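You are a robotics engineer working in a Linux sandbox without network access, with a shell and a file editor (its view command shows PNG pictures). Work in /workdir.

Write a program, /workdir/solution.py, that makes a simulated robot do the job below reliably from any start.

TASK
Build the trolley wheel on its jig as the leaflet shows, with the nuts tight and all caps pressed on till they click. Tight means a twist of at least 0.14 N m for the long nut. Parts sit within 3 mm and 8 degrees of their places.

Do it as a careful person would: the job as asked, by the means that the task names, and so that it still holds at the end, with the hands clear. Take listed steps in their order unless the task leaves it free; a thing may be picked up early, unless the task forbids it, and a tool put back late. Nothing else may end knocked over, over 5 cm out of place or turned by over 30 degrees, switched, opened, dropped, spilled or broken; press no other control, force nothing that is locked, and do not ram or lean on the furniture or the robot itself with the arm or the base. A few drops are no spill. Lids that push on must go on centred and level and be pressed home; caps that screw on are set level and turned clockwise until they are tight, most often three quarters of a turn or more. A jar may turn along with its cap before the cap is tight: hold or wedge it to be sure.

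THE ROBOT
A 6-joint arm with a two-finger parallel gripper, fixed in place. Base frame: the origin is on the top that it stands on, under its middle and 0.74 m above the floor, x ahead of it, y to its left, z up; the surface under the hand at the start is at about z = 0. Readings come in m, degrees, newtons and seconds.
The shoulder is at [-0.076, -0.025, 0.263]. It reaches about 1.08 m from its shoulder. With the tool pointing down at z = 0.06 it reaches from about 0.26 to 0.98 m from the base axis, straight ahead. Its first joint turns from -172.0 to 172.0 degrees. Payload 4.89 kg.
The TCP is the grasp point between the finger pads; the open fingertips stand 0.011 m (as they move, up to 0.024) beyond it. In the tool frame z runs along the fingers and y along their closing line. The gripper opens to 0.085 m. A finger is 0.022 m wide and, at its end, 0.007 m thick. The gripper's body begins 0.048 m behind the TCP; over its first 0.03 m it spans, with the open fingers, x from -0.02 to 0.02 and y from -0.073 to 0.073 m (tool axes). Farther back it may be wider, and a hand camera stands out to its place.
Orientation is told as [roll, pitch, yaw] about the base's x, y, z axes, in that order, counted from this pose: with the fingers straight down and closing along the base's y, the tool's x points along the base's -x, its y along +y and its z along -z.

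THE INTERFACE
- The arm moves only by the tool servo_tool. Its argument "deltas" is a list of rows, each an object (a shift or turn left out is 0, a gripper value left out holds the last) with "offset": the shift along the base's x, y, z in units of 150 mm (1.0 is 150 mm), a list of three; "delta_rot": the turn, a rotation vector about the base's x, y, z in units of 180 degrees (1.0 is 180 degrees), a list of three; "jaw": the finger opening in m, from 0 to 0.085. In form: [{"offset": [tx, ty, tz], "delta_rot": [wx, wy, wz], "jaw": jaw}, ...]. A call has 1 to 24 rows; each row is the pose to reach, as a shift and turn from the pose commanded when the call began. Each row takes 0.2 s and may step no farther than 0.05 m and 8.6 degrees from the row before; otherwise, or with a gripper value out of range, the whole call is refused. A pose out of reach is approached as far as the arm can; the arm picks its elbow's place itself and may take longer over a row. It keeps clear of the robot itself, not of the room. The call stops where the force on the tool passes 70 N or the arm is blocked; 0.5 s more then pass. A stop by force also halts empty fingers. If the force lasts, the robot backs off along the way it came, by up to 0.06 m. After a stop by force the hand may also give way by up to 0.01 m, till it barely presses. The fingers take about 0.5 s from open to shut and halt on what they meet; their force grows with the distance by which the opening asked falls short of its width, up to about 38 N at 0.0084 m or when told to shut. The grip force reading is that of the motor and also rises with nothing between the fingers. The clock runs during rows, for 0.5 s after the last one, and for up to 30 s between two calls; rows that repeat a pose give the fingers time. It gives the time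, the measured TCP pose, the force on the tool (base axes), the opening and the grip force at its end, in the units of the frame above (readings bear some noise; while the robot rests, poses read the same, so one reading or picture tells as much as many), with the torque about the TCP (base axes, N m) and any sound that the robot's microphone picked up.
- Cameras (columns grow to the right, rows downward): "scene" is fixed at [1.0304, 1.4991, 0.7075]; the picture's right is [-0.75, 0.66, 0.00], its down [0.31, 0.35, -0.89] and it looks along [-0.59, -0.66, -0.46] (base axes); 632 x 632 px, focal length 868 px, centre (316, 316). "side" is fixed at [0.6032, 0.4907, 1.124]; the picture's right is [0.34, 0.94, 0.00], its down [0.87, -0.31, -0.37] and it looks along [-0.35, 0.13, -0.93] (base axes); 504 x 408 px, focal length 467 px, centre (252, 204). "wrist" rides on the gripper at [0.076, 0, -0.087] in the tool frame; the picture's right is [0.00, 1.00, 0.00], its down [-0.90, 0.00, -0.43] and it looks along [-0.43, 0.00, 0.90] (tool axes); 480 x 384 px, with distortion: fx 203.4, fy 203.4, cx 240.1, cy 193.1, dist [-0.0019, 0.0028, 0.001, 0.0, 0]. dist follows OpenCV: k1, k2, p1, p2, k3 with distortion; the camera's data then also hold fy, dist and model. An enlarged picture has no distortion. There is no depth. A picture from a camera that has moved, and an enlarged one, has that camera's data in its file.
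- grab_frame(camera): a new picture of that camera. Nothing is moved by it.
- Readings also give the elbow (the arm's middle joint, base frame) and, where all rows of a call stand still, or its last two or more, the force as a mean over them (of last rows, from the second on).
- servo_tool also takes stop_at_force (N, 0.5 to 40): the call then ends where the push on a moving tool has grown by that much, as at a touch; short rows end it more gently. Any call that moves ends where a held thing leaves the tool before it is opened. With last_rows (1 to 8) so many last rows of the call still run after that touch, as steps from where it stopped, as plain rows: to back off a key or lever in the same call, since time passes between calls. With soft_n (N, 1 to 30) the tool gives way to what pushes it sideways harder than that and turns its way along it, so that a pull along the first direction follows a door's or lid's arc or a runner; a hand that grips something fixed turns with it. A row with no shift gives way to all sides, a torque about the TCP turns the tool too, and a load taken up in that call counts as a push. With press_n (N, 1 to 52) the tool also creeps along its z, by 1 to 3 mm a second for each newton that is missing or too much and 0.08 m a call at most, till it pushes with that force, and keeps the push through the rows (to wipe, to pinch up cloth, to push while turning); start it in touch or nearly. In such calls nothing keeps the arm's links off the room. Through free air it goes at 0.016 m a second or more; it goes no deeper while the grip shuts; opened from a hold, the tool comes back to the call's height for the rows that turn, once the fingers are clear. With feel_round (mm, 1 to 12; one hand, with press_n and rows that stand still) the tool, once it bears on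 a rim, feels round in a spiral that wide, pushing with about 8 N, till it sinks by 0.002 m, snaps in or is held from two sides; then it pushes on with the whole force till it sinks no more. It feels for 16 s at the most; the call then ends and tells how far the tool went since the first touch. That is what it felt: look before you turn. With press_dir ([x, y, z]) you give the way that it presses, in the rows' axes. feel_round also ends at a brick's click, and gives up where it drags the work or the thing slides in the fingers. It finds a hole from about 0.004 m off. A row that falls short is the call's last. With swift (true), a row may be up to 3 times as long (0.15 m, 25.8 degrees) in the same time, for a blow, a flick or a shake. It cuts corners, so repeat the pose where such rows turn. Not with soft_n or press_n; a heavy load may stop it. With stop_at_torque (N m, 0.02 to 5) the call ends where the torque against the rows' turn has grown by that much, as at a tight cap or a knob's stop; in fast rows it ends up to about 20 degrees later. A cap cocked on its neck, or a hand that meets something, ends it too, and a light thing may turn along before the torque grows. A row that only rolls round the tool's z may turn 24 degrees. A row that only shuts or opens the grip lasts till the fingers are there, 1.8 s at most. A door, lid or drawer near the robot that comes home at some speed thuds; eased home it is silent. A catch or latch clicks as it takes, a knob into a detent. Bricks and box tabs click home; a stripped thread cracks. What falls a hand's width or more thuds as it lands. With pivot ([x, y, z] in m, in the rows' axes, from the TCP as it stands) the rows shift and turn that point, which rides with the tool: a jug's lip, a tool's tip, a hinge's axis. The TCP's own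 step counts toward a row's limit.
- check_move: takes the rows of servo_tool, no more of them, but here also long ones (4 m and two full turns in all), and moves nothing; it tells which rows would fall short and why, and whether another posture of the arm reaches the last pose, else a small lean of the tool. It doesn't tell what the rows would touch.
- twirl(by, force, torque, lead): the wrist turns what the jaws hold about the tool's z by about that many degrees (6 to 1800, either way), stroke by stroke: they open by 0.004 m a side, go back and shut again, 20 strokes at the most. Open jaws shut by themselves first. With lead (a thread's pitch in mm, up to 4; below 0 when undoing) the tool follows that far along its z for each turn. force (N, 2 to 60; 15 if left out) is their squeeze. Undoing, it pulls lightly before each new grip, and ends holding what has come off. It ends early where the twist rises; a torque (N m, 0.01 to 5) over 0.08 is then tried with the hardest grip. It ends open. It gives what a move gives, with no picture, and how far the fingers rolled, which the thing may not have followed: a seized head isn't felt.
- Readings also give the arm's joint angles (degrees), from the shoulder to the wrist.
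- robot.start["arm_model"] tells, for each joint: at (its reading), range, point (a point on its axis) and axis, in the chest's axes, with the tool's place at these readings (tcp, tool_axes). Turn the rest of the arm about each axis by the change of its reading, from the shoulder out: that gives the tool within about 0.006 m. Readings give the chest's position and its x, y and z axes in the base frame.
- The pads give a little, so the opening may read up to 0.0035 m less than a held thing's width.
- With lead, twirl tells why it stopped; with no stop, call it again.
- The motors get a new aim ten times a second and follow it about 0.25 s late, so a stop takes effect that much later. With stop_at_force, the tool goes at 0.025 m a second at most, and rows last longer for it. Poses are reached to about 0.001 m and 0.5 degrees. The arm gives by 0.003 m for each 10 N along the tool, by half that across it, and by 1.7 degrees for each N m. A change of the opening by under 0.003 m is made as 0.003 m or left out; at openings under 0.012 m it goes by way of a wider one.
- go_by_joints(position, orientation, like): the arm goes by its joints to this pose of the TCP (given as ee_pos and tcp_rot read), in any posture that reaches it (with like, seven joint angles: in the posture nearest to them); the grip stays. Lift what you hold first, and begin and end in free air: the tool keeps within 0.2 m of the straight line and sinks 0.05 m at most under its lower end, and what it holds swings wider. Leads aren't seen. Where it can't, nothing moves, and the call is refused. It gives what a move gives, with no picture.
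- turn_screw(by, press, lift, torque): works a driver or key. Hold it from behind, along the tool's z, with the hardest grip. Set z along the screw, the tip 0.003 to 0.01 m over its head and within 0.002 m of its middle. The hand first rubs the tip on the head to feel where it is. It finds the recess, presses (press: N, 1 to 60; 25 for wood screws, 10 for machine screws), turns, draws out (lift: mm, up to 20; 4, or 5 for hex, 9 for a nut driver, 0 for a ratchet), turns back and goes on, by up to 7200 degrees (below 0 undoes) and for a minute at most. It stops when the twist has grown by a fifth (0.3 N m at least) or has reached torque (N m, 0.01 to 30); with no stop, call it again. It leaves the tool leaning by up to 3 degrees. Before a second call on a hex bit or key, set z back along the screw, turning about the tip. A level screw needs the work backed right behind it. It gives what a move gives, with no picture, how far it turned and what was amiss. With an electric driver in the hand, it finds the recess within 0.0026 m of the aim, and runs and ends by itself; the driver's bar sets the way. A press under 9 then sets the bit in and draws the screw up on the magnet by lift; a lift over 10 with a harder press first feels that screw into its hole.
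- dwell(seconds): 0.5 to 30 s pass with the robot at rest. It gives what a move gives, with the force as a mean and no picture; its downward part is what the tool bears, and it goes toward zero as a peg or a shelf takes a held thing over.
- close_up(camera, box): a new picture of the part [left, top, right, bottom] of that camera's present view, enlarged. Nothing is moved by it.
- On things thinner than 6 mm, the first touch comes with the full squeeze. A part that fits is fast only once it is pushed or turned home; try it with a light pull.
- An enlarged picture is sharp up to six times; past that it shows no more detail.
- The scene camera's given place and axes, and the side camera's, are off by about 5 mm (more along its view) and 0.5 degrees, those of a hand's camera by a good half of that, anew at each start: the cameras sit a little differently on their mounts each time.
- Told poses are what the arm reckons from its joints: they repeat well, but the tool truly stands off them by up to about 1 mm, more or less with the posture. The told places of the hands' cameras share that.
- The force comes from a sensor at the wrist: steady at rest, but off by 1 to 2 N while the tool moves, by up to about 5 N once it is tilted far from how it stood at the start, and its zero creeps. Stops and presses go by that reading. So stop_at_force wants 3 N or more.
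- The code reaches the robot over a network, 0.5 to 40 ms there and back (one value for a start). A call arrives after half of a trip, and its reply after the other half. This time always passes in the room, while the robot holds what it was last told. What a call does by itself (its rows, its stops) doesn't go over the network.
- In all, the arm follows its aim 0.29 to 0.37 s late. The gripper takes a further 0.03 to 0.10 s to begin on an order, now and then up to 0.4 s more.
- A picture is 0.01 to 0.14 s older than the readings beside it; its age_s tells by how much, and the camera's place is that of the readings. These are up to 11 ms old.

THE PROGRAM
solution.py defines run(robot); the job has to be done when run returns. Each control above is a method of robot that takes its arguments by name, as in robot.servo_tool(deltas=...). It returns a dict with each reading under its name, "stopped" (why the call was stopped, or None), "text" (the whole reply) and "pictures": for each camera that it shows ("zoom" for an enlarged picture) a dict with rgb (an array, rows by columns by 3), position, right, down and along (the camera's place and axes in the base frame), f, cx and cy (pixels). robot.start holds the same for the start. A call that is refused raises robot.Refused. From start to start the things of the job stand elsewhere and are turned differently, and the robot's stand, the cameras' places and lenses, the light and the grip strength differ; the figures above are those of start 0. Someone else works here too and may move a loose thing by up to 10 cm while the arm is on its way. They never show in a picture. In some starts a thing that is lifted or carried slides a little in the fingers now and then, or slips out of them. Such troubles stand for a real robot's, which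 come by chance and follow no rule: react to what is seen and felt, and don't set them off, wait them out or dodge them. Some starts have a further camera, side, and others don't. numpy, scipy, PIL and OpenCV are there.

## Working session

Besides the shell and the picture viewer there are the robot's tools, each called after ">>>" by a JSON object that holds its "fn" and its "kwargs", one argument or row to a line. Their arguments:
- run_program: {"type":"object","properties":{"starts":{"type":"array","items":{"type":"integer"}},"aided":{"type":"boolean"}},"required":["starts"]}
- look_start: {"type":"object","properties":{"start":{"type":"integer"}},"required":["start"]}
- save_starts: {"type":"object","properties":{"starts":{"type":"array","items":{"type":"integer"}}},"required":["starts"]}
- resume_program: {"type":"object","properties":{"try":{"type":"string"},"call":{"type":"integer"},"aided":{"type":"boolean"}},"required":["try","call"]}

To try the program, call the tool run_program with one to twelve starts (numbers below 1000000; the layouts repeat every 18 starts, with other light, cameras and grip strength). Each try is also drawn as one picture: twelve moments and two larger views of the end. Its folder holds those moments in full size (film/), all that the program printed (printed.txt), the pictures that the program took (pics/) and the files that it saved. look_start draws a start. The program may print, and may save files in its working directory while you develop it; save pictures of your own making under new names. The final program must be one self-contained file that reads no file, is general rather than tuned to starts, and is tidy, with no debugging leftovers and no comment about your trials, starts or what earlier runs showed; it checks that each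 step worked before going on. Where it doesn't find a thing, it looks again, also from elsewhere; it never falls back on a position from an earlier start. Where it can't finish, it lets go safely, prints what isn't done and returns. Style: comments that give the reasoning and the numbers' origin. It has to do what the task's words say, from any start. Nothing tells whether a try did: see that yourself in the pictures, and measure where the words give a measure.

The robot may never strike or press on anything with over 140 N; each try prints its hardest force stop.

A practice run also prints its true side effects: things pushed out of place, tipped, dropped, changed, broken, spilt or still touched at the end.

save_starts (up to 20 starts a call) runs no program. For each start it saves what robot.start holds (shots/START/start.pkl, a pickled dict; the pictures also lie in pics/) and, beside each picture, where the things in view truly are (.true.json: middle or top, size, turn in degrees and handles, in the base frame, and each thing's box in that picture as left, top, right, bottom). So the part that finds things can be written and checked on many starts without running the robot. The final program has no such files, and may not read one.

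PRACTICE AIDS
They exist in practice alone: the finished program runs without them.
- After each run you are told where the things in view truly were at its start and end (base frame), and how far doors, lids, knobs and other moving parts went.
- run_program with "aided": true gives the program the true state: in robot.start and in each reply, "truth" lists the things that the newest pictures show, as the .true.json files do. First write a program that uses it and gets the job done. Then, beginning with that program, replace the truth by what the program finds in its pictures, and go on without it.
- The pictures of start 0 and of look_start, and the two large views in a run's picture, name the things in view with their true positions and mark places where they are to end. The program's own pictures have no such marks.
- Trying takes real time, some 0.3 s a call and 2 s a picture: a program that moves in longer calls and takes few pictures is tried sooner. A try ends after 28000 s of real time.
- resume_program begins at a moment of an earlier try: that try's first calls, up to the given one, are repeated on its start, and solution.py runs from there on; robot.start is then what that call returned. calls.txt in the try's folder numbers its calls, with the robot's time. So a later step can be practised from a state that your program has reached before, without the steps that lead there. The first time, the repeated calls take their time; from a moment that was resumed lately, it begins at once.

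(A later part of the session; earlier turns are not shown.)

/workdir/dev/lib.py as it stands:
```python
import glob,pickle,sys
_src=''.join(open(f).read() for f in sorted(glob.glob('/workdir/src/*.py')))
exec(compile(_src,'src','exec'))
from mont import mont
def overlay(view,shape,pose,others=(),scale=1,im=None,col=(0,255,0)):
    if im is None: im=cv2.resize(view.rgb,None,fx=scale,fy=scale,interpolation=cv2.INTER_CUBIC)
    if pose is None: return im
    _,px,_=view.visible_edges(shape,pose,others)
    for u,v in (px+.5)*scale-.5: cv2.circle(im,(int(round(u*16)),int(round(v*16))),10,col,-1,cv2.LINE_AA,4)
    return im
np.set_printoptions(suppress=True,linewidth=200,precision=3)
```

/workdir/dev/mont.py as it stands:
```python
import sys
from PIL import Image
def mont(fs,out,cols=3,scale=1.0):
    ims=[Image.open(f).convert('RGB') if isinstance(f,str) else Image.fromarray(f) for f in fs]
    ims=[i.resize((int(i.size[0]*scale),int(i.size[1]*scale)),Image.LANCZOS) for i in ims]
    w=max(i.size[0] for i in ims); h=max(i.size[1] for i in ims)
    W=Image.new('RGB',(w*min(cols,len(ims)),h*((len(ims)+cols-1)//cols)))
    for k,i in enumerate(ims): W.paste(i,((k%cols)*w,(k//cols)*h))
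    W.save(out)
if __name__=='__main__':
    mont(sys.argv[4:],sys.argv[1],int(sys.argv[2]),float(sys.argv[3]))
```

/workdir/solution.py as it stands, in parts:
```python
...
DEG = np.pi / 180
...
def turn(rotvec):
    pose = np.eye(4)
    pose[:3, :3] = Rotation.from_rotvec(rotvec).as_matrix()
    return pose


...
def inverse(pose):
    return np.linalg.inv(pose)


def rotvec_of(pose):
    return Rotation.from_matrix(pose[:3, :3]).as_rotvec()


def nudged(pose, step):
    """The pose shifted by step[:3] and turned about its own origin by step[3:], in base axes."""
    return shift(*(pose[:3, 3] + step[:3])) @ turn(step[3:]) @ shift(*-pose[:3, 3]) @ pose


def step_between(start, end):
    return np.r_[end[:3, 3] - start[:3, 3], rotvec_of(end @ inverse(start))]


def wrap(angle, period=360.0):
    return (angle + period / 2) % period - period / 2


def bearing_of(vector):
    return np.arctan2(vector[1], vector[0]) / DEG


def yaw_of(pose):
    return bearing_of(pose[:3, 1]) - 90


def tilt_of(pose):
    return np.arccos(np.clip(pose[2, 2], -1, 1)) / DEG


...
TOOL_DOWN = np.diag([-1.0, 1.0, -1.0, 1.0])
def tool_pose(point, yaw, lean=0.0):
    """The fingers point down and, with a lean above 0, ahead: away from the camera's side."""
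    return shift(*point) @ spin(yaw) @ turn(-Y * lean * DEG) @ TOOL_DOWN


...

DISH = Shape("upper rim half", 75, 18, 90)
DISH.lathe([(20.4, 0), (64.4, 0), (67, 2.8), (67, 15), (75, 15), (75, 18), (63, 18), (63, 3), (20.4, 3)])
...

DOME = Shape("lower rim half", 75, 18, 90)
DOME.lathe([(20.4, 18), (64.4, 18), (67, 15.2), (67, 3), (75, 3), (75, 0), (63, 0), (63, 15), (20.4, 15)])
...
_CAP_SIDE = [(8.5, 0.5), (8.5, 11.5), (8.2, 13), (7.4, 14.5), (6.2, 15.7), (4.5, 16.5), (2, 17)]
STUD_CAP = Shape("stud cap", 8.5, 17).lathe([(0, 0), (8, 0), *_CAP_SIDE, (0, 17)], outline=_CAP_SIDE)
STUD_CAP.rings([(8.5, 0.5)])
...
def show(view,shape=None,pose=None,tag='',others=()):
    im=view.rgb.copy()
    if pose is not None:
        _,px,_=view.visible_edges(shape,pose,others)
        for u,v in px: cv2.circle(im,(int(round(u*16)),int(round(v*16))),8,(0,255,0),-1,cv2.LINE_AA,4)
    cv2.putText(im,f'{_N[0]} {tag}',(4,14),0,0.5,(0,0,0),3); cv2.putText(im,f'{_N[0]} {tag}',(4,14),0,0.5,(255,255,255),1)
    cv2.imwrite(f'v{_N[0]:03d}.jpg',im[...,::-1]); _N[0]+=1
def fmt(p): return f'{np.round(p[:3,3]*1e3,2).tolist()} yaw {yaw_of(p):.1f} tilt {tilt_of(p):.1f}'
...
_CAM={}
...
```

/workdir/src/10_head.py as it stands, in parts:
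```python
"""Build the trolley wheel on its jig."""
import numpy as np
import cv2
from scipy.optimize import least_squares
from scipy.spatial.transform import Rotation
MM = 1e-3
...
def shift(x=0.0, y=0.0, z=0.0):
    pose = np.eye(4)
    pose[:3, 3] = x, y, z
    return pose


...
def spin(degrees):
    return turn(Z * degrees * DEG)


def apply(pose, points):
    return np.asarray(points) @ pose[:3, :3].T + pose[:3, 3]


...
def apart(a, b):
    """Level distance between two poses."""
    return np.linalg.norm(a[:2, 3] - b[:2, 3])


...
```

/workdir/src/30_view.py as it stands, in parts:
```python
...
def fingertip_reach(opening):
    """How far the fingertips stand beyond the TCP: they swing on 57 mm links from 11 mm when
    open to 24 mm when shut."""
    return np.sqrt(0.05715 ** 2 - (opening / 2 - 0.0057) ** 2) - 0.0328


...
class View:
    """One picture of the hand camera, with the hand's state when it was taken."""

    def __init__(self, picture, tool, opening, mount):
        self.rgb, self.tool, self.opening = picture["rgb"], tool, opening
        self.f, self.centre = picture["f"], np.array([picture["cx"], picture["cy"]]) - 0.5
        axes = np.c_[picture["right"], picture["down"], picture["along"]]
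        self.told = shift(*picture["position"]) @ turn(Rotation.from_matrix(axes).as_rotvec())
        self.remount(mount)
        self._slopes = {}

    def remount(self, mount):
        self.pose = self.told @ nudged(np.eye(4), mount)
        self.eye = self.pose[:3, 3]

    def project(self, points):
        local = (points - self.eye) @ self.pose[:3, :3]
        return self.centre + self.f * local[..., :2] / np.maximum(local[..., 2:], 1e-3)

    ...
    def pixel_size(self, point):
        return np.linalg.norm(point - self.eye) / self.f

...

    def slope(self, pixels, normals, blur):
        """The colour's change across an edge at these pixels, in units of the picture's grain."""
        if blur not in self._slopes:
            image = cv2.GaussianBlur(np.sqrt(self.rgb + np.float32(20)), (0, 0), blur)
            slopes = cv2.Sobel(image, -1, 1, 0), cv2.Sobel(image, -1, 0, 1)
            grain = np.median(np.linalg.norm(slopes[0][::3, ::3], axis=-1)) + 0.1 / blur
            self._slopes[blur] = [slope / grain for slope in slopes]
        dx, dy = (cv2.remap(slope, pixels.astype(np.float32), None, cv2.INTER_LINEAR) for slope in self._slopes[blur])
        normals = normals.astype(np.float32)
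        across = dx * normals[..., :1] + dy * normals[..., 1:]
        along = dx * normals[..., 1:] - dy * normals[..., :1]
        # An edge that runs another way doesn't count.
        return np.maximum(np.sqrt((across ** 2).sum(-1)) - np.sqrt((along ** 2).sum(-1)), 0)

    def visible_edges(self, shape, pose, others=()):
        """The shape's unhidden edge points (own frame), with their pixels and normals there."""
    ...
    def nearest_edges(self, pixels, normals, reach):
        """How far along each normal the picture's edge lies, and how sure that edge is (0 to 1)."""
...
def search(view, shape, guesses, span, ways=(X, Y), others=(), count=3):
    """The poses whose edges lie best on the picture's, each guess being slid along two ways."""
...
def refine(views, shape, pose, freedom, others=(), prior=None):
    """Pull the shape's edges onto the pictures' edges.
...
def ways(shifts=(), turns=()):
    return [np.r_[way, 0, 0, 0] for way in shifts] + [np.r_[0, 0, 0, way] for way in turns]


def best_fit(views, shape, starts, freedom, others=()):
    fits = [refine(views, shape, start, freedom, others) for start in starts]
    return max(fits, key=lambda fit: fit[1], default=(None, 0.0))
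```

```bash
cd /workdir && mkdir -p old && cp -r src old/src1 && cat > src/20_shapes.py <<'E'
# ---------------------------------------------------------------- the parts' shapes

class Shape:
    """A thing as the edges that a camera sees of it and as solids that hide edges or are in the way.

    Sizes are given in mm. The origin is the middle of the foot and z is the thing's axis.
    """
    CELL = 0.1  # mm, the grid on which a solid's section is drawn

    def __init__(self, name, radius, height, symmetry=0):
        self.name, self.radius, self.height = name, radius * MM, height * MM
        self.symmetry = symmetry  # degrees after which it looks the same; 0 if it is round
        self.middle = np.array([0, 0, self.height / 2])
        self.size = np.hypot(self.radius, self.height / 2)
        self.points, self.tangents = np.zeros((0, 3)), np.zeros((0, 3))
        self.folds = np.zeros((0, 2, 3))  # a soft edge's two face normals; zero for a sharp one
        self.flanks, self.solids = np.zeros((0, 6)), []

    def _edge(self, points, tangents, folds=0.0):
        self.points = np.vstack([self.points, points * MM])
        self.tangents = np.vstack([self.tangents, tangents])
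        self.folds = np.vstack([self.folds, np.broadcast_to(folds, (len(points), 2, 3))])

    def _section(self, polygon):
        cell = max(self.CELL, np.ptp(polygon) / 1500)
        low = polygon.min(0) - 2 * cell
        corners = np.round((polygon - low) / cell).astype(np.int32)
        grid = cv2.fillPoly(np.zeros(corners.max(0)[::-1] + 3, np.uint8), [corners], 1)
        grid = cv2.erode(grid, np.ones((3, 3), np.uint8)) > 0

        def contains(a, b):
            col = np.clip((a / MM - low[0]) / cell + 0.5, 0, grid.shape[1] - 1).astype(int)
            row = np.clip((b / MM - low[1]) / cell + 0.5, 0, grid.shape[0] - 1).astype(int)
            return grid[row, col]
        return contains

    def rings(self, circles, at=((0, 0),), faces=((0, 0), (0, 0))):
        """Circular edges, each as (radius, height)."""
        for x, y in at:
            for radius, z in circles:
                out = np.pad(circle_of(1, int(np.clip(16 * radius ** 0.5, 24, 96))), ((0, 0), (0, 1)))
                folds = np.stack([outward * out + up * Z for outward, up in faces], 1)
                self._edge([x, y, z] + radius * out, np.cross(Z, out), folds)
        return self

    def lathe(self, profile, at=((0, 0),)):
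        """A turned solid from its (radius, height) profile."""
        contains = self._section(np.array(profile, float))
        for x, y in at:
            self.solids.append(lambda p, x=x * MM, y=y * MM:
                               contains(np.hypot(p[..., 0] - x, p[..., 1] - y), p[..., 2]))
        return self

    def outline(self, profile, at=((0, 0),)):
        """A smooth stretch of a profile, which shows as an edge only where it turns out of sight."""
        profile = np.array(profile, float)
        runs = np.diff(profile, axis=0)
        lengths = np.linalg.norm(runs, axis=1)
        normals = runs[:, ::-1] * [1, -1] / lengths[:, None]
        for start, run, length, normal in zip(profile, runs, lengths, normals):
            count = int(np.clip(length, 1, 10))
            for radius, z in start + run * (np.arange(count)[:, None] + 0.5) / count:
                self.flanks = np.vstack([self.flanks, *([*np.array([x, y, radius, z]) * MM, *normal] for x, y in at)])
        for corner, before, after in zip(profile[1:], normals, normals[1:]):
            self.rings([corner], at, (before, after))
        return self

    def line(self, a, b, count):
        a, b = np.array(a, float), np.array(b, float)
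        along = np.linspace(0.12, 0.88, count)[:, None]
        self._edge(a + along * (b - a), np.tile((b - a) / np.linalg.norm(b - a), (count, 1)))

    def prism(self, polygon, bottom, top, levels=(), uprights=0, count=8):
        """An extruded solid, with edges round it at these levels."""
        polygon = np.array(polygon, float)
        contains = self._section(polygon)
        self.solids.append(lambda p: contains(p[..., 0], p[..., 1])
                           & (p[..., 2] > (bottom + 0.1) * MM) & (p[..., 2] < (top - 0.1) * MM))
        for a, b in zip(polygon, np.roll(polygon, 1, 0)):
            for z in levels:
                self.line([*a, z], [*b, z], count)
            if uprights:
                self.line([*a, bottom], [*a, top], uprights)
        return self

    def contains(self, points):
        inside = np.linalg.norm(points - self.middle, axis=-1) < self.size
        near = points[inside]
        inside[inside] = np.any([solid(near) for solid in self.solids], axis=0)
        return inside

    @cached_property
    def skin(self):
        """Points all over the surface, at least 1 mm apart."""
        step = max(MM, self.size / 45)
        across = np.arange(-self.radius, self.radius + step, step)
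        up = np.arange(self.height - 0.3 * MM, 0, -step)
        grid = np.stack(np.meshgrid(across, across, up), -1)
        solid = self.contains(grid)
        return grid[solid & ~binary_erosion(solid)]

    def edges(self, eye):
        """Edge points and their directions for an eye at this place in the thing's own frame."""
        facing = np.einsum("pfk,pk->pf", self.folds, eye - self.points)
        seen = facing.prod(1) <= 0
        points, tangents = [self.points[seen]], [self.tangents[seen]]
        # A flank's silhouette is where its normal is square to the line of sight.
        x, y, radius, z, out, up = self.flanks.T
        with np.errstate(divide="ignore", invalid="ignore"):
            cosine = (out * radius - up * (eye[2] - z)) / (out * np.hypot(eye[0] - x, eye[1] - y))
        seen = np.abs(cosine) < 1
        for side in (1, -1):
            angle = np.arctan2(eye[1] - y, eye[0] - x) + side * np.arccos(np.clip(cosine, -1, 1))
            point = np.c_[x + radius * np.cos(angle), y + radius * np.sin(angle), z][seen]
            tangent = np.cross(np.c_[out * np.cos(angle), out * np.sin(angle), up][seen], point - eye)
            points.append(point)
            tangents.append(tangent / np.linalg.norm(tangent, axis=1, keepdims=True))
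        return np.vstack(points), np.vstack(tangents)


def circle_of(radius, count):
    angles = np.linspace(0, 2 * np.pi, count, endpoint=False)
    return radius * np.c_[np.cos(angles), np.sin(angles)]


def rectangle(x, y):
    return [(-x, -y), (x, -y), (x, y), (-x, y)]


def tube(inner, outer, height, chamfer):
    return [(inner + chamfer, 0), (outer - chamfer, 0), (outer, chamfer), (outer, height - chamfer),
            (outer - chamfer, height), (inner + chamfer, height), (inner, height - chamfer), (inner, chamfer)]


# All sizes come from circles and lines fitted to calibrated close-ups of the things.
STUDS = circle_of(44, 4)

JIG = Shape("jig", 85, 93, 90)
for _quarter in range(4):  # the yellow blocks; the slots between them lie along x and y
    _block = [(30, -16.3, 0), (45.7, -30.2, 0), (55, 0, 0), (45.7, 30.2, 0), (30, 16.3, 0)]
    JIG.prism(apply(spin(45 + 90 * _quarter), _block)[:, :2], 44, 54.5, [54.5])
JIG.prism(circle_of(85, 4), 0, 12).lathe([(0, 0), (35, 0), (35, 38), (60, 38), (60, 44), (0, 44)])
JIG.lathe([(0, 44), (6, 44), (6, 90.5), (4.4, 93), (0, 93)]).rings([(4.4, 93)])

HUB = Shape("hub", 56, 61, 90)
HUB.lathe([(6.2, 6), (20, 6), (20, 11), (56, 11), (56, 17), (55.4, 17.6), (20, 17.6), (20, 38.8), (18.8, 40),
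           (15.4, 40), (14.2, 38.8), (14.2, 6.5), (6.2, 6.5)]).rings([(55.4, 17.6), (18.8, 40), (15.4, 40)])
HUB.lathe([(0, 17), (4, 17), (4, 59.5), (3, 61), (0, 61)], STUDS).outline([(4, 30), (4, 59)], STUDS)
HUB.rings([(3, 61)], STUDS)

BEARING = Shape("bearing", 14, 8).lathe(tube(6.1, 14, 8, 0.6))
BEARING.rings([(radius, z) for face in (0, 8) for radius, z in
               ((13.4, face), (12.3, face), (11.6, abs(face - 0.9)), (8.4, abs(face - 0.9)), (7.7, face), (6.8, face))])

SPACER = Shape("spacer", 9.5, 18).lathe(tube(6.3, 9.5, 18, 0.7)).outline([(9.5, 1), (9.5, 17)])
SPACER.rings([(8.8, 18), (7, 18), (9.5, 17.3), (9.5, 0.7), (8.8, 0), (7, 0)])

WASHER = Shape("washer", 11, 3).lathe(tube(4.5, 11, 3, 0.7)).rings([(10.3, 3), (5.2, 3), (10.3, 0), (5.2, 0)])

DISH = Shape("upper rim half", 75, 18, 90)
DISH.lathe([(20.4, 0), (64.4, 0), (67, 2.8), (67, 15), (75, 15), (75, 18), (63, 18), (63, 3), (20.4, 3)])
DISH.rings([(20.4, 3), (63, 18), (75, 18)]).rings([(4.75, 3)], STUDS)

DOME = Shape("lower rim half", 75, 18, 90)
DOME.lathe([(20.4, 18), (64.4, 18), (67, 15.2), (67, 3), (75, 3), (75, 0), (63, 0), (63, 15), (20.4, 15)])
DOME.rings([(20.4, 18), (64.4, 18), (75, 3)]).rings([(4.75, 18)], STUDS)

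_TYRE = [(79.2, 44), (77, 40), (70, 40), (68, 38), (68, 12), (70, 10), (77, 10), (79.2, 6), (89, 0), (102.4, 5.5),
         (108.4, 13.5), (111, 25), (108.4, 36.5), (102.4, 44.5), (89, 50), (79.2, 44)]
TYRE = Shape("tyre", 111, 50).lathe(_TYRE).outline(_TYRE)

NUT = Shape("long nut", 9.8, 24, 60).prism(circle_of(17 / 3 ** 0.5, 6), 0, 24, [0, 24], 12)
NUT.rings([(4.3, 24), (4.3, 0)])

_CAP = [(8.5, 0.3)] + [(8.5 * np.cos(t), 11.7 + 5.5 * np.sin(t)) for t in np.linspace(0, np.pi / 2, 9)]
STUD_CAP = Shape("stud cap", 8.5, 17.2).lathe([(0, 0), (8.5, 0), *_CAP]).outline(_CAP).rings([(8.5, 0.3), (8.5, 8.7)])

_DOME = [(22.4 * t, 24 - 3.8 * t ** 2) for t in np.linspace(1, 0, 6)]
HUB_CAP = Shape("hub cap", 23.7, 24).lathe([(0, 0), (23.7, 0), (23.7, 17), *_DOME]).outline([(23.7, 1), (23.7, 17)])
HUB_CAP.rings([(23.7, 0.3), (23.7, 17), (22.4, 20.2)])


E
python3 - <<'E'
s=open('/workdir/src/10_head.py').read()
s=s.replace("import numpy as np\nimport cv2\nfrom scipy.optimize","from functools import cached_property\n\nimport cv2\nimport numpy as np\nfrom scipy.ndimage import binary_erosion\nfrom scipy.optimize")
open('/workdir/src/10_head.py','w').write(s)
E
cat > dev/jig0.py <<'E'
from lib import *
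def tints(rgb):
    log=np.log(rgb.astype(np.float32)+12); return log[...,1]-log[...,0], log[...,2]-log[...,1], log.mean(-1)
ims=[]
for s in range(18):
    st=pickle.load(open(f'shots/{s}/start.pkl','rb'))
    out=[]
    for cam in ('scene','side'):
        if cam not in st['pictures']: continue
        v=View(st['pictures'][cam],shift(0,0,5),0.085,np.zeros(6))
        line=np.arange(-0.9,0.9,0.003); g=np.stack([*np.meshgrid(line,line),np.full((len(line),)*2,0.05)],-1)
        u,b,l=tints(v.rgb); yel=np.clip((-b-0.55)/0.3,0,1)*(u>-0.5)
        m=cv2.remap(yel.astype(np.float32),v.project(g).astype(np.float32),None,cv2.INTER_LINEAR)
        r=np.hypot(*np.meshgrid(*[np.arange(-30,31)*3]*2)); ring=(r>32)&(r<54); rest=(r<20)|((r>70)&(r<90))
        sc=cv2.filter2D(m,-1,(ring/ring.sum()-rest/rest.sum()).astype(np.float32))
        sc[np.abs(np.hypot(g[...,0],g[...,1])-0.55)>0.3]=0
        pk=np.flatnonzero((sc>=cv2.dilate(sc,np.ones((31,31),np.uint8)))&(sc>0.05)); pk=pk[np.argsort(-sc.flat[pk])][:3]
        out.append((cam,[(g.reshape(-1,3)[k][:2].round(3).tolist(),round(float(sc.flat[k]),2)) for k in pk]))
    print(s,out)
E
python3 dev/jig0.py
```

```text
0 [('scene', [([0.195, 0.486], 0.76), ([0.18, 0.561], 0.32), ([0.324, 0.615], 0.16)]), ('side', [([0.201, 0.492], 0.62), ([0.33, 0.744], 0.09), ([0.417, 0.732], 0.08)])]
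1 [('scene', [([0.189, 0.489], 0.83), ([0.33, 0.609], 0.19), ([0.381, 0.525], 0.18)]), ('side', [([0.201, 0.501], 0.64), ([0.282, 0.477], 0.14), ([0.345, 0.465], 0.12)])]
2 [('scene', [([0.489, -0.105], 0.67), ([0.42, -0.261], 0.13), ([0.504, -0.27], 0.12)]), ('side', [([0.498, -0.099], 0.57), ([0.495, -0.018], 0.16), ([0.474, -0.249], 0.09)])]
3 [('scene', [([0.198, 0.459], 0.66), ([0.348, 0.435], 0.14), ([0.327, 0.351], 0.14)]), ('side', [([0.201, 0.453], 0.62), ([0.297, 0.354], 0.14), ([0.24, 0.3], 0.12)])]
4 [('scene', [([0.207, 0.495], 0.67), ([0.363, 0.495], 0.1), ([0.357, 0.333], 0.09)]), ('side', [([0.207, 0.51], 0.58), ([0.348, 0.372], 0.1), ([0.351, 0.45], 0.1)])]
5 [('scene', [([0.198, 0.501], 0.79), ([0.228, 0.426], 0.19), ([-0.762, 0.375], 0.18)]), ('side', [([0.201, 0.504], 0.59), ([0.342, 0.777], 0.11), ([0.27, 0.804], 0.09)])]
6 [('scene', [([0.18, 0.498], 0.75), ([0.348, 0.6], 0.13), ([0.225, 0.669], 0.12)]), ('side', [([0.195, 0.498], 0.67), ([0.201, 0.585], 0.18), ([0.111, 0.51], 0.15)])]
7 [('scene', [([0.192, 0.462], 0.71), ([0.108, 0.453], 0.19), ([0.372, 0.432], 0.19)]), ('side', [([0.192, 0.51], 0.57), ([0.378, 0.492], 0.11), ([0.144, 0.762], 0.08)])]
8 [('scene', [([0.213, 0.483], 0.66), ([0.222, 0.396], 0.2), ([0.375, 0.528], 0.14)]), ('side', [([0.192, 0.498], 0.59), ([0.429, 0.492], 0.09), ([0.36, 0.513], 0.08)])]
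9 [('scene', [([0.189, 0.504], 0.65), ([0.105, 0.51], 0.19), ([0.237, 0.66], 0.09)]), ('side', [([0.198, 0.501], 0.61), ([0.282, 0.507], 0.18), ([0.117, 0.48], 0.17)])]
10 [('scene', [([0.201, 0.48], 0.81), ([0.147, 0.699], 0.24), ([0.312, 0.666], 0.21)]), ('side', [([0.195, 0.504], 0.64), ([0.279, 0.51], 0.11), ([0.357, 0.57], 0.1)])]
11 [('scene', [([0.204, 0.492], 0.76), ([-0.702, 0.477], 0.19), ([0.276, 0.459], 0.17)]), ('side', [([0.201, 0.501], 0.58), ([0.117, 0.489], 0.16), ([-0.288, 0.255], 0.05)])]
12 [('scene', [([0.096, 0.501], 0.7), ([0.009, 0.495], 0.28), ([0.183, 0.513], 0.21)]), ('side', [([0.09, 0.498], 0.42), ([0.0, 0.495], 0.12), ([-0.072, 0.54], 0.09)])]
13 [('scene', [([0.201, 0.501], 0.75), ([0.39, 0.528], 0.15), ([0.36, 0.585], 0.14)]), ('side', [([0.198, 0.507], 0.68), ([0.351, 0.762], 0.11), ([0.357, 0.633], 0.1)])]
14 [('scene', [([0.201, 0.513], 0.65), ([0.345, 0.411], 0.17), ([0.207, 0.597], 0.16)]), ('side', [([0.198, 0.498], 0.6), ([0.333, 0.417], 0.2), ([0.345, 0.486], 0.1)])]
15 [('scene', [([0.153, 0.504], 0.66), ([0.276, 0.585], 0.11), ([0.009, 0.579], 0.1)]), ('side', [([0.15, 0.498], 0.56), ([0.3, 0.546], 0.12), ([0.306, 0.471], 0.1)])]
16 [('scene', [([0.153, 0.498], 0.77), ([0.138, 0.645], 0.2), ([-0.804, -0.066], 0.14)]), ('side', [([0.15, 0.498], 0.64), ([0.156, 0.582], 0.16), ([0.3, 0.795], 0.13)])]
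17 [('scene', [([0.198, 0.504], 0.69), ([0.411, 0.585], 0.16), ([0.276, 0.537], 0.15)]), ('side', [([0.201, 0.495], 0.63), ([-0.63, 0.57], 0.26), ([0.282, 0.492], 0.17)])]
```

```bash
cd /workdir && cat > src/40_arm.py <<'E'
# ---------------------------------------------------------------- the arm

class Trouble(Exception):
    """A step didn't work."""


class Arm:
    """Straight moves, the grip and the hand camera, in terms of poses."""
    OPEN = 0.085
    STIFFNESS = 2500  # N/m along the fingers, as measured by pressing on the hub

    def __init__(self, robot):
        self.robot = robot
        self.axis = np.array(robot.start["arm_model"]["point"][0][:2]) + robot.start["chest position"][:2]
        self.mount = np.zeros(6)  # how the camera truly sits, against its told place
        self.held = None  # the part in the fingers, with its pose in the tool frame
        self.heard = ""
        self._read(robot.start)
        self.aim = self.pose  # the pose that the robot was last told to hold
        self.lens = self.frame("wrist")
        self.camera = inverse(self.pose) @ self.lens.told

    def _read(self, reply):
        attitude = turn(Rotation.from_euler("xyz", reply["tcp_rot"], degrees=True).as_rotvec())
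        self.pose = shift(*reply["ee_pos"]) @ attitude @ TOOL_DOWN
        self.opening = reply["grip_width"]
        self.force = np.array(reply.get("mean force", reply["wrist_force"]), float)
        self.twist = reply["moment"][2]
        self.heard += str(reply.get("heard", ""))
        return reply

    def call(self, control, **arguments):
        try:
            return self._read(getattr(self.robot, control)(**arguments))
        except self.robot.Refused as refusal:
            raise Trouble(f"the robot refused {control}: {refusal}") from refusal

    @property
    def tips(self):
        """The point midway between the fingertips."""
        return apply(self.pose, [0, 0, fingertip_reach(self.opening)])

    def arm_bearing(self, point):
        """The first joint's angle with the tool upright over this point: by the arm's model the
        wrist stands 0.1335 m to the side of the arm's plane."""
        arm = point[:2] - self.axis
        return bearing_of(arm) - np.arcsin(min(1, 0.1335 / np.linalg.norm(arm))) / DEG

    def wrist_roll(self, pose):
        """The tool's yaw against the arm's plane; the last joint allows 170 degrees each way."""
        return wrap(yaw_of(pose) - self.arm_bearing(pose[:3, 3]))

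    def between(self, start, end, shares):
        """Poses on the straight way from start to end, rolling the way round that the wrist can."""
        roll = self.wrist_roll(end) - self.wrist_roll(start)
        roll += wrap(self.arm_bearing(end[:3, 3]) - self.arm_bearing(start[:3, 3]))
        rest = np.r_[end[:3, 3] - start[:3, 3], rotvec_of(spin(-roll) @ end @ inverse(start))]
        return [nudged(nudged(start, rest * share), np.r_[0, 0, 0, Z * roll * DEG * share]) for share in shares]

    def path(self, corners, stride):
        """Rows from the aim through the corners; a row may step 0.05 m and 8.6 degrees at most."""
        poses = []
        for start, end in zip([self.aim, *corners], corners):
            first, second = self.between(start, end, [0, 0.01])
            step = np.abs(step_between(first, second)) * 100
            count = int(max(np.linalg.norm(step[:3]) / stride, np.linalg.norm(step[3:]) / (7.5 * DEG))) + 1
            poses += self.between(start, end, np.arange(1, count + 1) / count)
        return poses

    def rows(self, poses, jaw=None):
        grip = {} if jaw is None else {"jaw": float(np.clip(jaw, 0, self.OPEN))}
        steps = [step_between(self.aim, pose) for pose in poses]
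        return [{"offset": (step[:3] / 0.15).tolist(), "delta_rot": (step[3:] / np.pi).tolist(), **grip}
                for step in steps]

    def reaches(self, corners):
        """Whether the arm could follow the straight ways through these poses."""
        poses = [pose for start, end in zip([self.aim, *corners], corners)
                 for pose in self.between(start, end, [0.34, 0.67, 1])]
        try:
            return "would fall short" not in self.robot.check_move(deltas=self.rows(poses))
        except self.robot.Refused:
            return False

    def error(self, target):
        return np.linalg.norm(target[:3, 3] - self.pose[:3, 3])

    def move(self, corners, jaw=None, stride=0.04, **options):
        """Run through the poses. Gives why the robot stopped early, or None."""
        poses = self.path(corners, stride)
        while poses:
            piece, poses = poses[:24], poses[24:]
            stopped = self.call("servo_tool", deltas=self.rows(piece, jaw), **options)["stopped"]
            if not stopped and self.error(piece[-1]) < 0.008:
                self.aim = piece[-1]
                continue
            self.aim = self.pose
            if "left the tool" not in (stopped or ""):
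                return stopped or "out of reach"
            if self.held:
                raise Trouble(f"the {self.held.shape.name} slipped out of the fingers")
            # Empty fingers that come off something they pressed on are taken for a loss, too.
            reached = int(np.argmin([self.error(pose) for pose in piece]))
            poses = self.path(piece[reached:] + poses, stride)
        return None

    def go(self, corners, jaw=None, stride=0.04, exact=False):
        """A move through free air that has to arrive; an exact one is trimmed to 0.35 mm."""
        target = corners[-1]
        for _ in range(5):
            stopped = self.move(corners, jaw, stride)
            if stopped:
                raise Trouble(f"the arm didn't get to {np.round(target[:3, 3], 3)}: {stopped}")
            # Part of what is left over is lasting sag, so the aim is drawn toward the reading.
            self.aim = nudged(self.aim, 0.6 * step_between(self.aim, self.pose))
            if self.error(target) < (0.00035 if exact else 0.002):
                return
            # The joints stick for steps under about 1 mm: step aside and come back instead.
            aside = shift(*apply(spin(self.arm_bearing(target[:3, 3])), [-0.002, 0.002, 0.002])) @ target
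            corners = [aside, aside, target]

    def feel(self, target, force):
        """Move until a touch of this force. Gives how far short of the target that came."""
        self.move([target], stop_at_force=force)
        return self.error(target)

    def push(self, lowest, most):
        """Press straight down, 15 N more at a step, until the fingertips are down to the lowest
        level, something snaps or the force is at its most. Gives the level that they got to."""
        start, zero, self.heard = self.aim, self.force[2], ""
        for _ in range(20):
            force = self.force[2] - zero
            if self.tips[2] < lowest or force > most - 2 or "snap" in self.heard:
                break
            deeper = shift(z=-min(15, most - force) / self.STIFFNESS) @ self.aim
            if self.call("servo_tool", deltas=self.rows([deeper] * 3))["stopped"]:
                self.aim = self.pose
                break
            self.aim = deeper
        level = self.tips[2]
        self.go([shift(z=0.005) @ start], stride=0.02)
        return level

    def grip(self, opening):
        self.call("servo_tool", deltas=self.rows([self.aim], opening))
        return self.opening

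    def frame(self, camera):
        picture = self.robot.grab_frame(camera=camera)["pictures"][camera]
        return View(picture, self.pose, self.opening, self.mount * (camera == "wrist"))

    def look(self, point, radius):
        """A close-up from the hand that holds a ball of this radius about the point."""
        lens, (height, width) = self.lens, self.lens.rgb.shape[:2]
        local = apply(inverse(self.pose @ self.camera @ nudged(np.eye(4), self.mount)), point)
        depth = max(local[2], 0.01)
        # Past six times, an enlarged picture shows no more detail.
        half = np.clip(lens.f * radius * np.linalg.norm(local) / depth ** 2, height / 12, height / 2)
        half = np.array([half * width / height, half])
        middle = np.clip(lens.centre + lens.f * local[:2] / depth, half, [width, height] - half)
        reply = self.robot.close_up(camera="wrist", box=np.r_[middle - half, middle + half].tolist())
        return View(reply["pictures"]["zoom"], self.pose, self.opening, self.mount)


E
cat > src/45_jig.py <<'E'
# ---------------------------------------------------------------- the jig, and the camera's true seat

def tints(rgb):
    """Brightness, and green against red and blue against green, all as logarithms."""
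    red, green, blue = np.moveaxis(np.log(rgb.astype(np.float32) + 12), -1, 0)
    return np.stack([(red + green + blue) / 3, green - red, blue - green], -1)


def ramp(value, zero, one):
    return np.clip((value - zero) / (one - zero), 0, 1).astype(np.float32)


def level_grid(frame, xs, ys, z):
    return apply(frame, np.stack([*np.meshgrid(xs, ys), np.full((len(ys), len(xs)), z)], -1))


def peaks(score, least, apart_by):
    """The flat indices of a map's summits, the highest first."""
    tops = np.flatnonzero((score >= cv2.dilate(score, np.ones((apart_by, apart_by), np.uint8))) & (score > least))
    return tops[np.argsort(-score.flat[tops])]


def spot_jig(view):
    """Where a picture shows the jig's ring of yellow blocks, if it does."""
    cell = 3 * MM
    line = np.arange(-0.9, 0.9, cell)
    grid = level_grid(np.eye(4), line, line, 0.05)
    _, green, blue = np.moveaxis(tints(view.rgb), -1, 0)
    yellow = view.sample(ramp(blue, -0.55, -0.85) * (green > -0.5), grid)
    radius = np.hypot(*np.mgrid[-30:31, -30:31]) * cell / MM
    ring, rest = (radius > 32) & (radius < 54), (radius < 20) | ((radius > 70) & (radius < 90))
    score = cv2.filter2D(yellow, -1, ring / ring.sum() - rest / rest.sum())
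    score[np.abs(np.hypot(grid[..., 0], grid[..., 1]) - 0.55) > 0.3] = 0  # where the arm can work
    # The blocks fill 0.6 of the ring; signs and small parts reach half of that.
    return [shift(*grid.reshape(-1, 3)[k, :2]) for k in peaks(score, 0.35, 31)[:2]]


def find_jig(arm):
    """Spot the jig from any camera, then confirm it from straight above."""
    high = 0.38  # clears the leaflet, the tallest thing on the bench

    def views():
        yield from (arm.frame(camera) for camera in ("scene", "side") if camera in arm.robot.start["pictures"])
        for roll in (0, 90, 160, -90):
            place = [*arm.aim[:2, 3], high]
            arm.go([tool_pose(place, arm.arm_bearing(np.array(place)) + roll)])
            yield arm.look(apply(arm.pose, [0, 0, high]), 1)

    arm.go([shift(z=max(high - arm.pose[2, 3], 0)) @ arm.aim], jaw=arm.OPEN)
    for view in views():
        for rough in spot_jig(view):
            place = rough[:3, 3]
            yaw = arm.arm_bearing(place) - 45
            arm.go([tool_pose(place + Z * high, yaw)])
            for better in spot_jig(arm.look(place, 0.2))[:1]:
                arm.go([tool_pose(better[:3, 3] + Z * 0.26, yaw)])
                close = arm.look(better[:3, 3] + Z * 0.05, 0.09)
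                starts = search(close, JIG, [better @ spin(angle) for angle in range(0, 90, 5)], 0.02)
                pose, match = best_fit([close], JIG, starts, ways([X * 0.01, Y * 0.01, Z * 0.01], [Z * 0.1]))
                if match > 0.5:
                    return shift(z=-pose[2, 3]) @ pose
                arm.go([tool_pose(better[:3, 3] + Z * high, yaw)])
    raise Trouble("the jig wasn't found")


def calibrate(arm, jig):
    """Look at the jig from eight poses and solve for the camera's seat together with the jig's place.

    The told seat is some millimetres off, and the fits leave about one. Gives the jig's pose.
    """
    views, seen, foot = [], [], jig[:3, 3]
    for roll, height, ahead in ((-45, 0.24, 0.06), (-45, 0.15, 0), (-135, 0.15, 0.05), (-135, 0.24, 0),
                                (135, 0.24, 0), (135, 0.15, 0.05), (45, 0.15, 0), (45, 0.24, 0.06)):
        yaw = arm.arm_bearing(foot) + roll
        arm.go([tool_pose(foot + apply(spin(yaw), [ahead, 0, height]), yaw)])
        view = arm.look(foot + Z * 0.06, 0.068)
        pose, match = best_fit([view], JIG, search(view, JIG, [jig], 0.016),
                               ways([X * 0.01, Y * 0.01, Z * 0.01], [Z * 0.03]))
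        if match > 0.5:
            views.append(view)
            seen.append(pose)
    if len(views) < 6:
        raise Trouble("the jig didn't show well enough to calibrate the hand camera")

    def place(unknowns):
        for view in views:
            view.remount(unknowns[:6])
        return nudged(jig, np.r_[unknowns[6:8], 0, 0, 0, unknowns[8]])

    def misses(unknowns, marks):
        pose = place(unknowns)
        return np.concatenate([((view.project(apply(pose, points)) - pixels) * normals).sum(1)
                               * sure * view.pixel_size(foot) / MM
                               for view, (points, pixels, normals, sure) in zip(views, marks)])

    unknowns = np.zeros(9)
    for _ in range(3):
        marks = []
        for view, pose in zip(views, seen):
            points, pixels, normals = view.visible_edges(JIG, pose)
            gap, sure = view.nearest_edges(pixels, normals, 2)
            marks.append((points, pixels + gap[:, None] * normals, normals, sure))
        unknowns = least_squares(misses, unknowns, args=(marks,), loss="soft_l1", f_scale=0.15, x_scale=1e-3).x
        solved = place(unknowns)
        seen = [refine([view], JIG, solved, ways([X * 0.01, Y * 0.01], [Z * 0.03]))[0] for view in views]
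    if max(apart(pose, solved) for pose in seen) > 0.0015:
        raise Trouble("the views of the jig don't agree")
    arm.mount = unknowns[:6]
    return solved


E
python3 - <<'E'
s=open('/workdir/src/30_view.py').read()
s=s.replace('''    def slope(self, pixels''','''    def sample(self, image, points):
        """An image of this picture's size, read at a grid of points; zero outside."""
        return cv2.remap(image, self.project(points).astype(np.float32), None, cv2.INTER_LINEAR)

    def slope(self, pixels''')
s=s.replace("return self.centre + self.f * local[..., :2] / np.maximum(local[..., 2:], 1e-3)","return self.centre + self.f * local[..., :2] / np.maximum(local[..., 2:], 1e-6)")
s=s.replace('"""One picture of the hand camera, with the hand\'s state when it was taken."""','"""One picture, with the hand\'s state when it was taken."""')
open('/workdir/src/30_view.py','w').write(s)
E
cat > dev/hooks.py <<'E'


# ================= DEV HOOKS (not in the final file)
import pickle, os, time
_LOG=[]; _N=[0]; _CAM={}
def _pack(v): return dict(rgb=v.rgb,f=v.f,cx=v.centre[0]+.5,cy=v.centre[1]+.5,position=v.told[:3,3],right=v.told[:3,0],down=v.told[:3,1],along=v.told[:3,2])
def _save(im,tag):
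    cv2.putText(im,f'{_N[0]} {tag}',(4,14),0,0.5,(0,0,0),3); cv2.putText(im,f'{_N[0]} {tag}',(4,14),0,0.5,(255,255,255),1)
    cv2.imwrite(f'v{_N[0]:03d}.jpg',im[...,::-1]); _N[0]+=1
def show(view,shape=None,pose=None,tag='',others=()):
    im=view.rgb.copy()
    if pose is not None:
        _,px,_=view.visible_edges(shape,pose,others)
        for u,v in px: cv2.circle(im,(int(round(u*16)),int(round(v*16))),8,(0,255,0),-1,cv2.LINE_AA,4)
    _save(im,tag)
def fmt(p): return 'None' if p is None else f'{np.round(p[:3,3]*1e3,1).tolist()} yaw {yaw_of(p):.1f} tilt {tilt_of(p):.1f}'
def keep(v,tag,**k): _LOG.append(dict(tag=tag,pic=_pack(v),tool=v.tool,w=v.opening,**k)); return v
def side(robot,P,half,cam='scene',tag=''):
    p=robot.grab_frame(camera=cam)['pictures'][cam] if cam not in _CAM else _CAM[cam]
    _CAM[cam]=p
    c=np.array([p['right'],p['down'],p['along']])@(np.array(P)-p['position']); u,v=p['cx']+p['f']*c[0]/c[2],p['cy']+p['f']*c[1]/c[2]; h=max(p['f']*half/c[2],20)
    H,W=p['rgb'].shape[:2]; u=np.clip(u,h,W-h); v=np.clip(v,h,H-h)
    im=robot.close_up(camera=cam,box=[float(u-h),float(v-h),float(u+h),float(v+h)])['pictures']['zoom']['rgb']
    _save(cv2.resize(im,(int(384*im.shape[1]/im.shape[0]),384),interpolation=cv2.INTER_AREA),tag)
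E
cat > dev/exp16.py <<'E'
def run(robot):
    a=Arm(robot); jig=calibrate(a,find_jig(a))
    yaw=yaw_of(jig)+45; out=bearing_of(jig[:2,3]-a.axis); B=shift(*jig[:3,3])@spin(out+wrap(yaw-out,90))
    print(fmt(B),np.round(a.mount*1e3,1))
    for x in (-0.17,0.0,0.17,0.33):
        a.go([tool_pose(apply(B,[x,0,0.27]),yaw_of(B))]); keep(a.look(apply(B,[x-0.03,0,0]),0.23),'stop',B=B,mount=a.mount)
        for y in (0.12,-0.12): keep(a.look(apply(B,[x-0.03,y,0]),0.14),'tile',B=B,mount=a.mount)
    pickle.dump(_LOG,open('log.pkl','wb'))
E
cat > dev/mk.sh <<'E'
#!/bin/bash
cd /workdir; cat src/*.py dev/hooks.py dev/$1.py > solution.py; python3 -m py_compile solution.py
E
dev/mk.sh exp16
```

```text
(no output)
```

>>> {"fn": "run_program", "kwargs": {
  "starts": [0,1,2,3,4,5,6,11,12,13,14,15]
}}

```text
start 0: the program ran to its end; ended at 36 s after 40 calls; force stops 0; side effects: none; picture: runs/023_start0/film.png
truly, at the start (base frame, m): 
truly, at the end (base frame, m): 
[199.9, 499.8, 0.0] yaw -269.9 tilt 0.0 [ 0.5  0.5  0.9 -0.9  3.3  0.8]

start 1: the program ran to its end; ended at 34 s after 40 calls; force stops 0; side effects: none; picture: runs/023_start1/film.png
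truly, at the start (base frame, m): 
truly, at the end (base frame, m): 
[199.4, 499.9, 0.0] yaw -269.8 tilt 0.0 [ 0.5  1.5 -0.8 -1.8 -1.   1.1]

start 2: the program ran to its end; ended at 35 s after 40 calls; force stops 0; side effects: none; picture: runs/023_start2/film.png
truly, at the start (base frame, m): 
truly, at the end (base frame, m): 
[499.6, -99.0, 0.0] yaw 0.3 tilt 0.0 [-2.3 -2.   1.5 -2.9 -3.3 -8.8]

start 3: the program crashed; ended at 29 s after 25 calls; force stops 0; side effects: none; picture: runs/023_start3/film.png
truly, at the start (base frame, m): 
truly, at the end (base frame, m): 
[200.0, 449.9, 0.0] yaw -269.9 tilt 0.0 [-0.4 -0.3 -4.   2.6  0.4  0.4]
Traceback (most recent call last):
  File "solution.py", line 726, in run
    a.go([tool_pose(apply(B,[x,0,0.27]),yaw_of(B))]); keep(a.look(apply(B,[x-0.03,0,0]),0.23),'stop',B=B,mount=a.mount)
    ~~~~^^^^^^^^^^^^^^^^^^^^^^^^^^^^^^^^^^^^^^^^^^^^
  File "solution.py", line 534, in go
    raise Trouble(f"the arm didn't get to {np.round(target[:3, 3], 3)}: {stopped}")
<run_path>.Trouble: the arm didn't get to [0.2  0.28 0.27]: out of reach

start 4: the program ran to its end; ended at 33 s after 40 calls; force stops 0; side effects: none; picture: runs/023_start4/film.png
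truly, at the start (base frame, m): 
truly, at the end (base frame, m): 
[200.6, 500.7, 0.0] yaw 90.0 tilt 0.0 [-1.2 -3.1 -1.5 -0.4 -3.  -5.5]

start 5: the program ran to its end; ended at 36 s after 40 calls; force stops 0; side effects: none; picture: runs/023_start5/film.png
truly, at the start (base frame, m): 
truly, at the end (base frame, m): 
[199.3, 499.3, 0.0] yaw 89.9 tilt 0.0 [ 1.8  1.6  3.3  1.4 -1.9  3.1]

start 6: the program ran to its end; ended at 34 s after 40 calls; force stops 0; side effects: none; picture: runs/023_start6/film.png
truly, at the start (base frame, m): 
truly, at the end (base frame, m): 
[200.1, 500.2, 0.0] yaw 89.9 tilt 0.0 [ 0.8 -2.2 -2.9 -1.7  4.3  1.7]

start 11: the program ran to its end; ended at 36 s after 40 calls; force stops 0; side effects: none; picture: runs/023_start11/film.png
truly, at the start (base frame, m): 
truly, at the end (base frame, m): 
[200.3, 500.4, 0.0] yaw -270.0 tilt 0.0 [ 0.1 -0.9  7.4  0.8 -0.6 -6. ]

start 12: the program crashed; ended at 28 s after 25 calls; force stops 0; side effects: none; picture: runs/023_start12/film.png
truly, at the start (base frame, m): 
truly, at the end (base frame, m): 
[99.4, 499.5, 0.0] yaw -269.9 tilt 0.0 [-1.7  2.5  0.4 -0.9 -3.4 -0.9]
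Traceback (most recent call last):
  File "solution.py", line 726, in run
    a.go([tool_pose(apply(B,[x,0,0.27]),yaw_of(B))]); keep(a.look(apply(B,[x-0.03,0,0]),0.23),'stop',B=B,mount=a.mount)
    ~~~~^^^^^^^^^^^^^^^^^^^^^^^^^^^^^^^^^^^^^^^^^^^^
  File "solution.py", line 534, in go
    raise Trouble(f"the arm didn't get to {np.round(target[:3, 3], 3)}: {stopped}")
<run_path>.Trouble: the arm didn't get to [0.1   0.329 0.27 ]: out of reach

start 13: the program ran to its end; ended at 35 s after 40 calls; force stops 0; side effects: none; picture: runs/023_start13/film.png
truly, at the start (base frame, m): 
truly, at the end (base frame, m): 
[200.2, 500.2, 0.0] yaw -269.8 tilt 0.0 [ 0.2 -0.6  1.  -3.  -1.5  0.5]

start 14: the program ran to its end; ended at 34 s after 40 calls; force stops 0; side effects: none; picture: runs/023_start14/film.png
truly, at the start (base frame, m): 
truly, at the end (base frame, m): 
[199.6, 500.6, 0.0] yaw -270.0 tilt 0.0 [ 2.3 -2.  -1.5  4.4  2.   0.4]

start 15: the program crashed; ended at 29 s after 25 calls; force stops 0; side effects: none; picture: runs/023_start15/film.png
truly, at the start (base frame, m): 
truly, at the end (base frame, m): 
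[150.1, 500.2, 0.0] yaw 89.9 tilt 0.0 [-2.7 -2.6 -0.1 -2.6 -1.6  0.1]
Traceback (most recent call last):
  File "solution.py", line 726, in run
    a.go([tool_pose(apply(B,[x,0,0.27]),yaw_of(B))]); keep(a.look(apply(B,[x-0.03,0,0]),0.23),'stop',B=B,mount=a.mount)
    ~~~~^^^^^^^^^^^^^^^^^^^^^^^^^^^^^^^^^^^^^^^^^^^^
  File "solution.py", line 534, in go
    raise Trouble(f"the arm didn't get to {np.round(target[:3, 3], 3)}: {stopped}")
<run_path>.Trouble: the arm didn't get to [0.15 0.33 0.27]: out of reach
```

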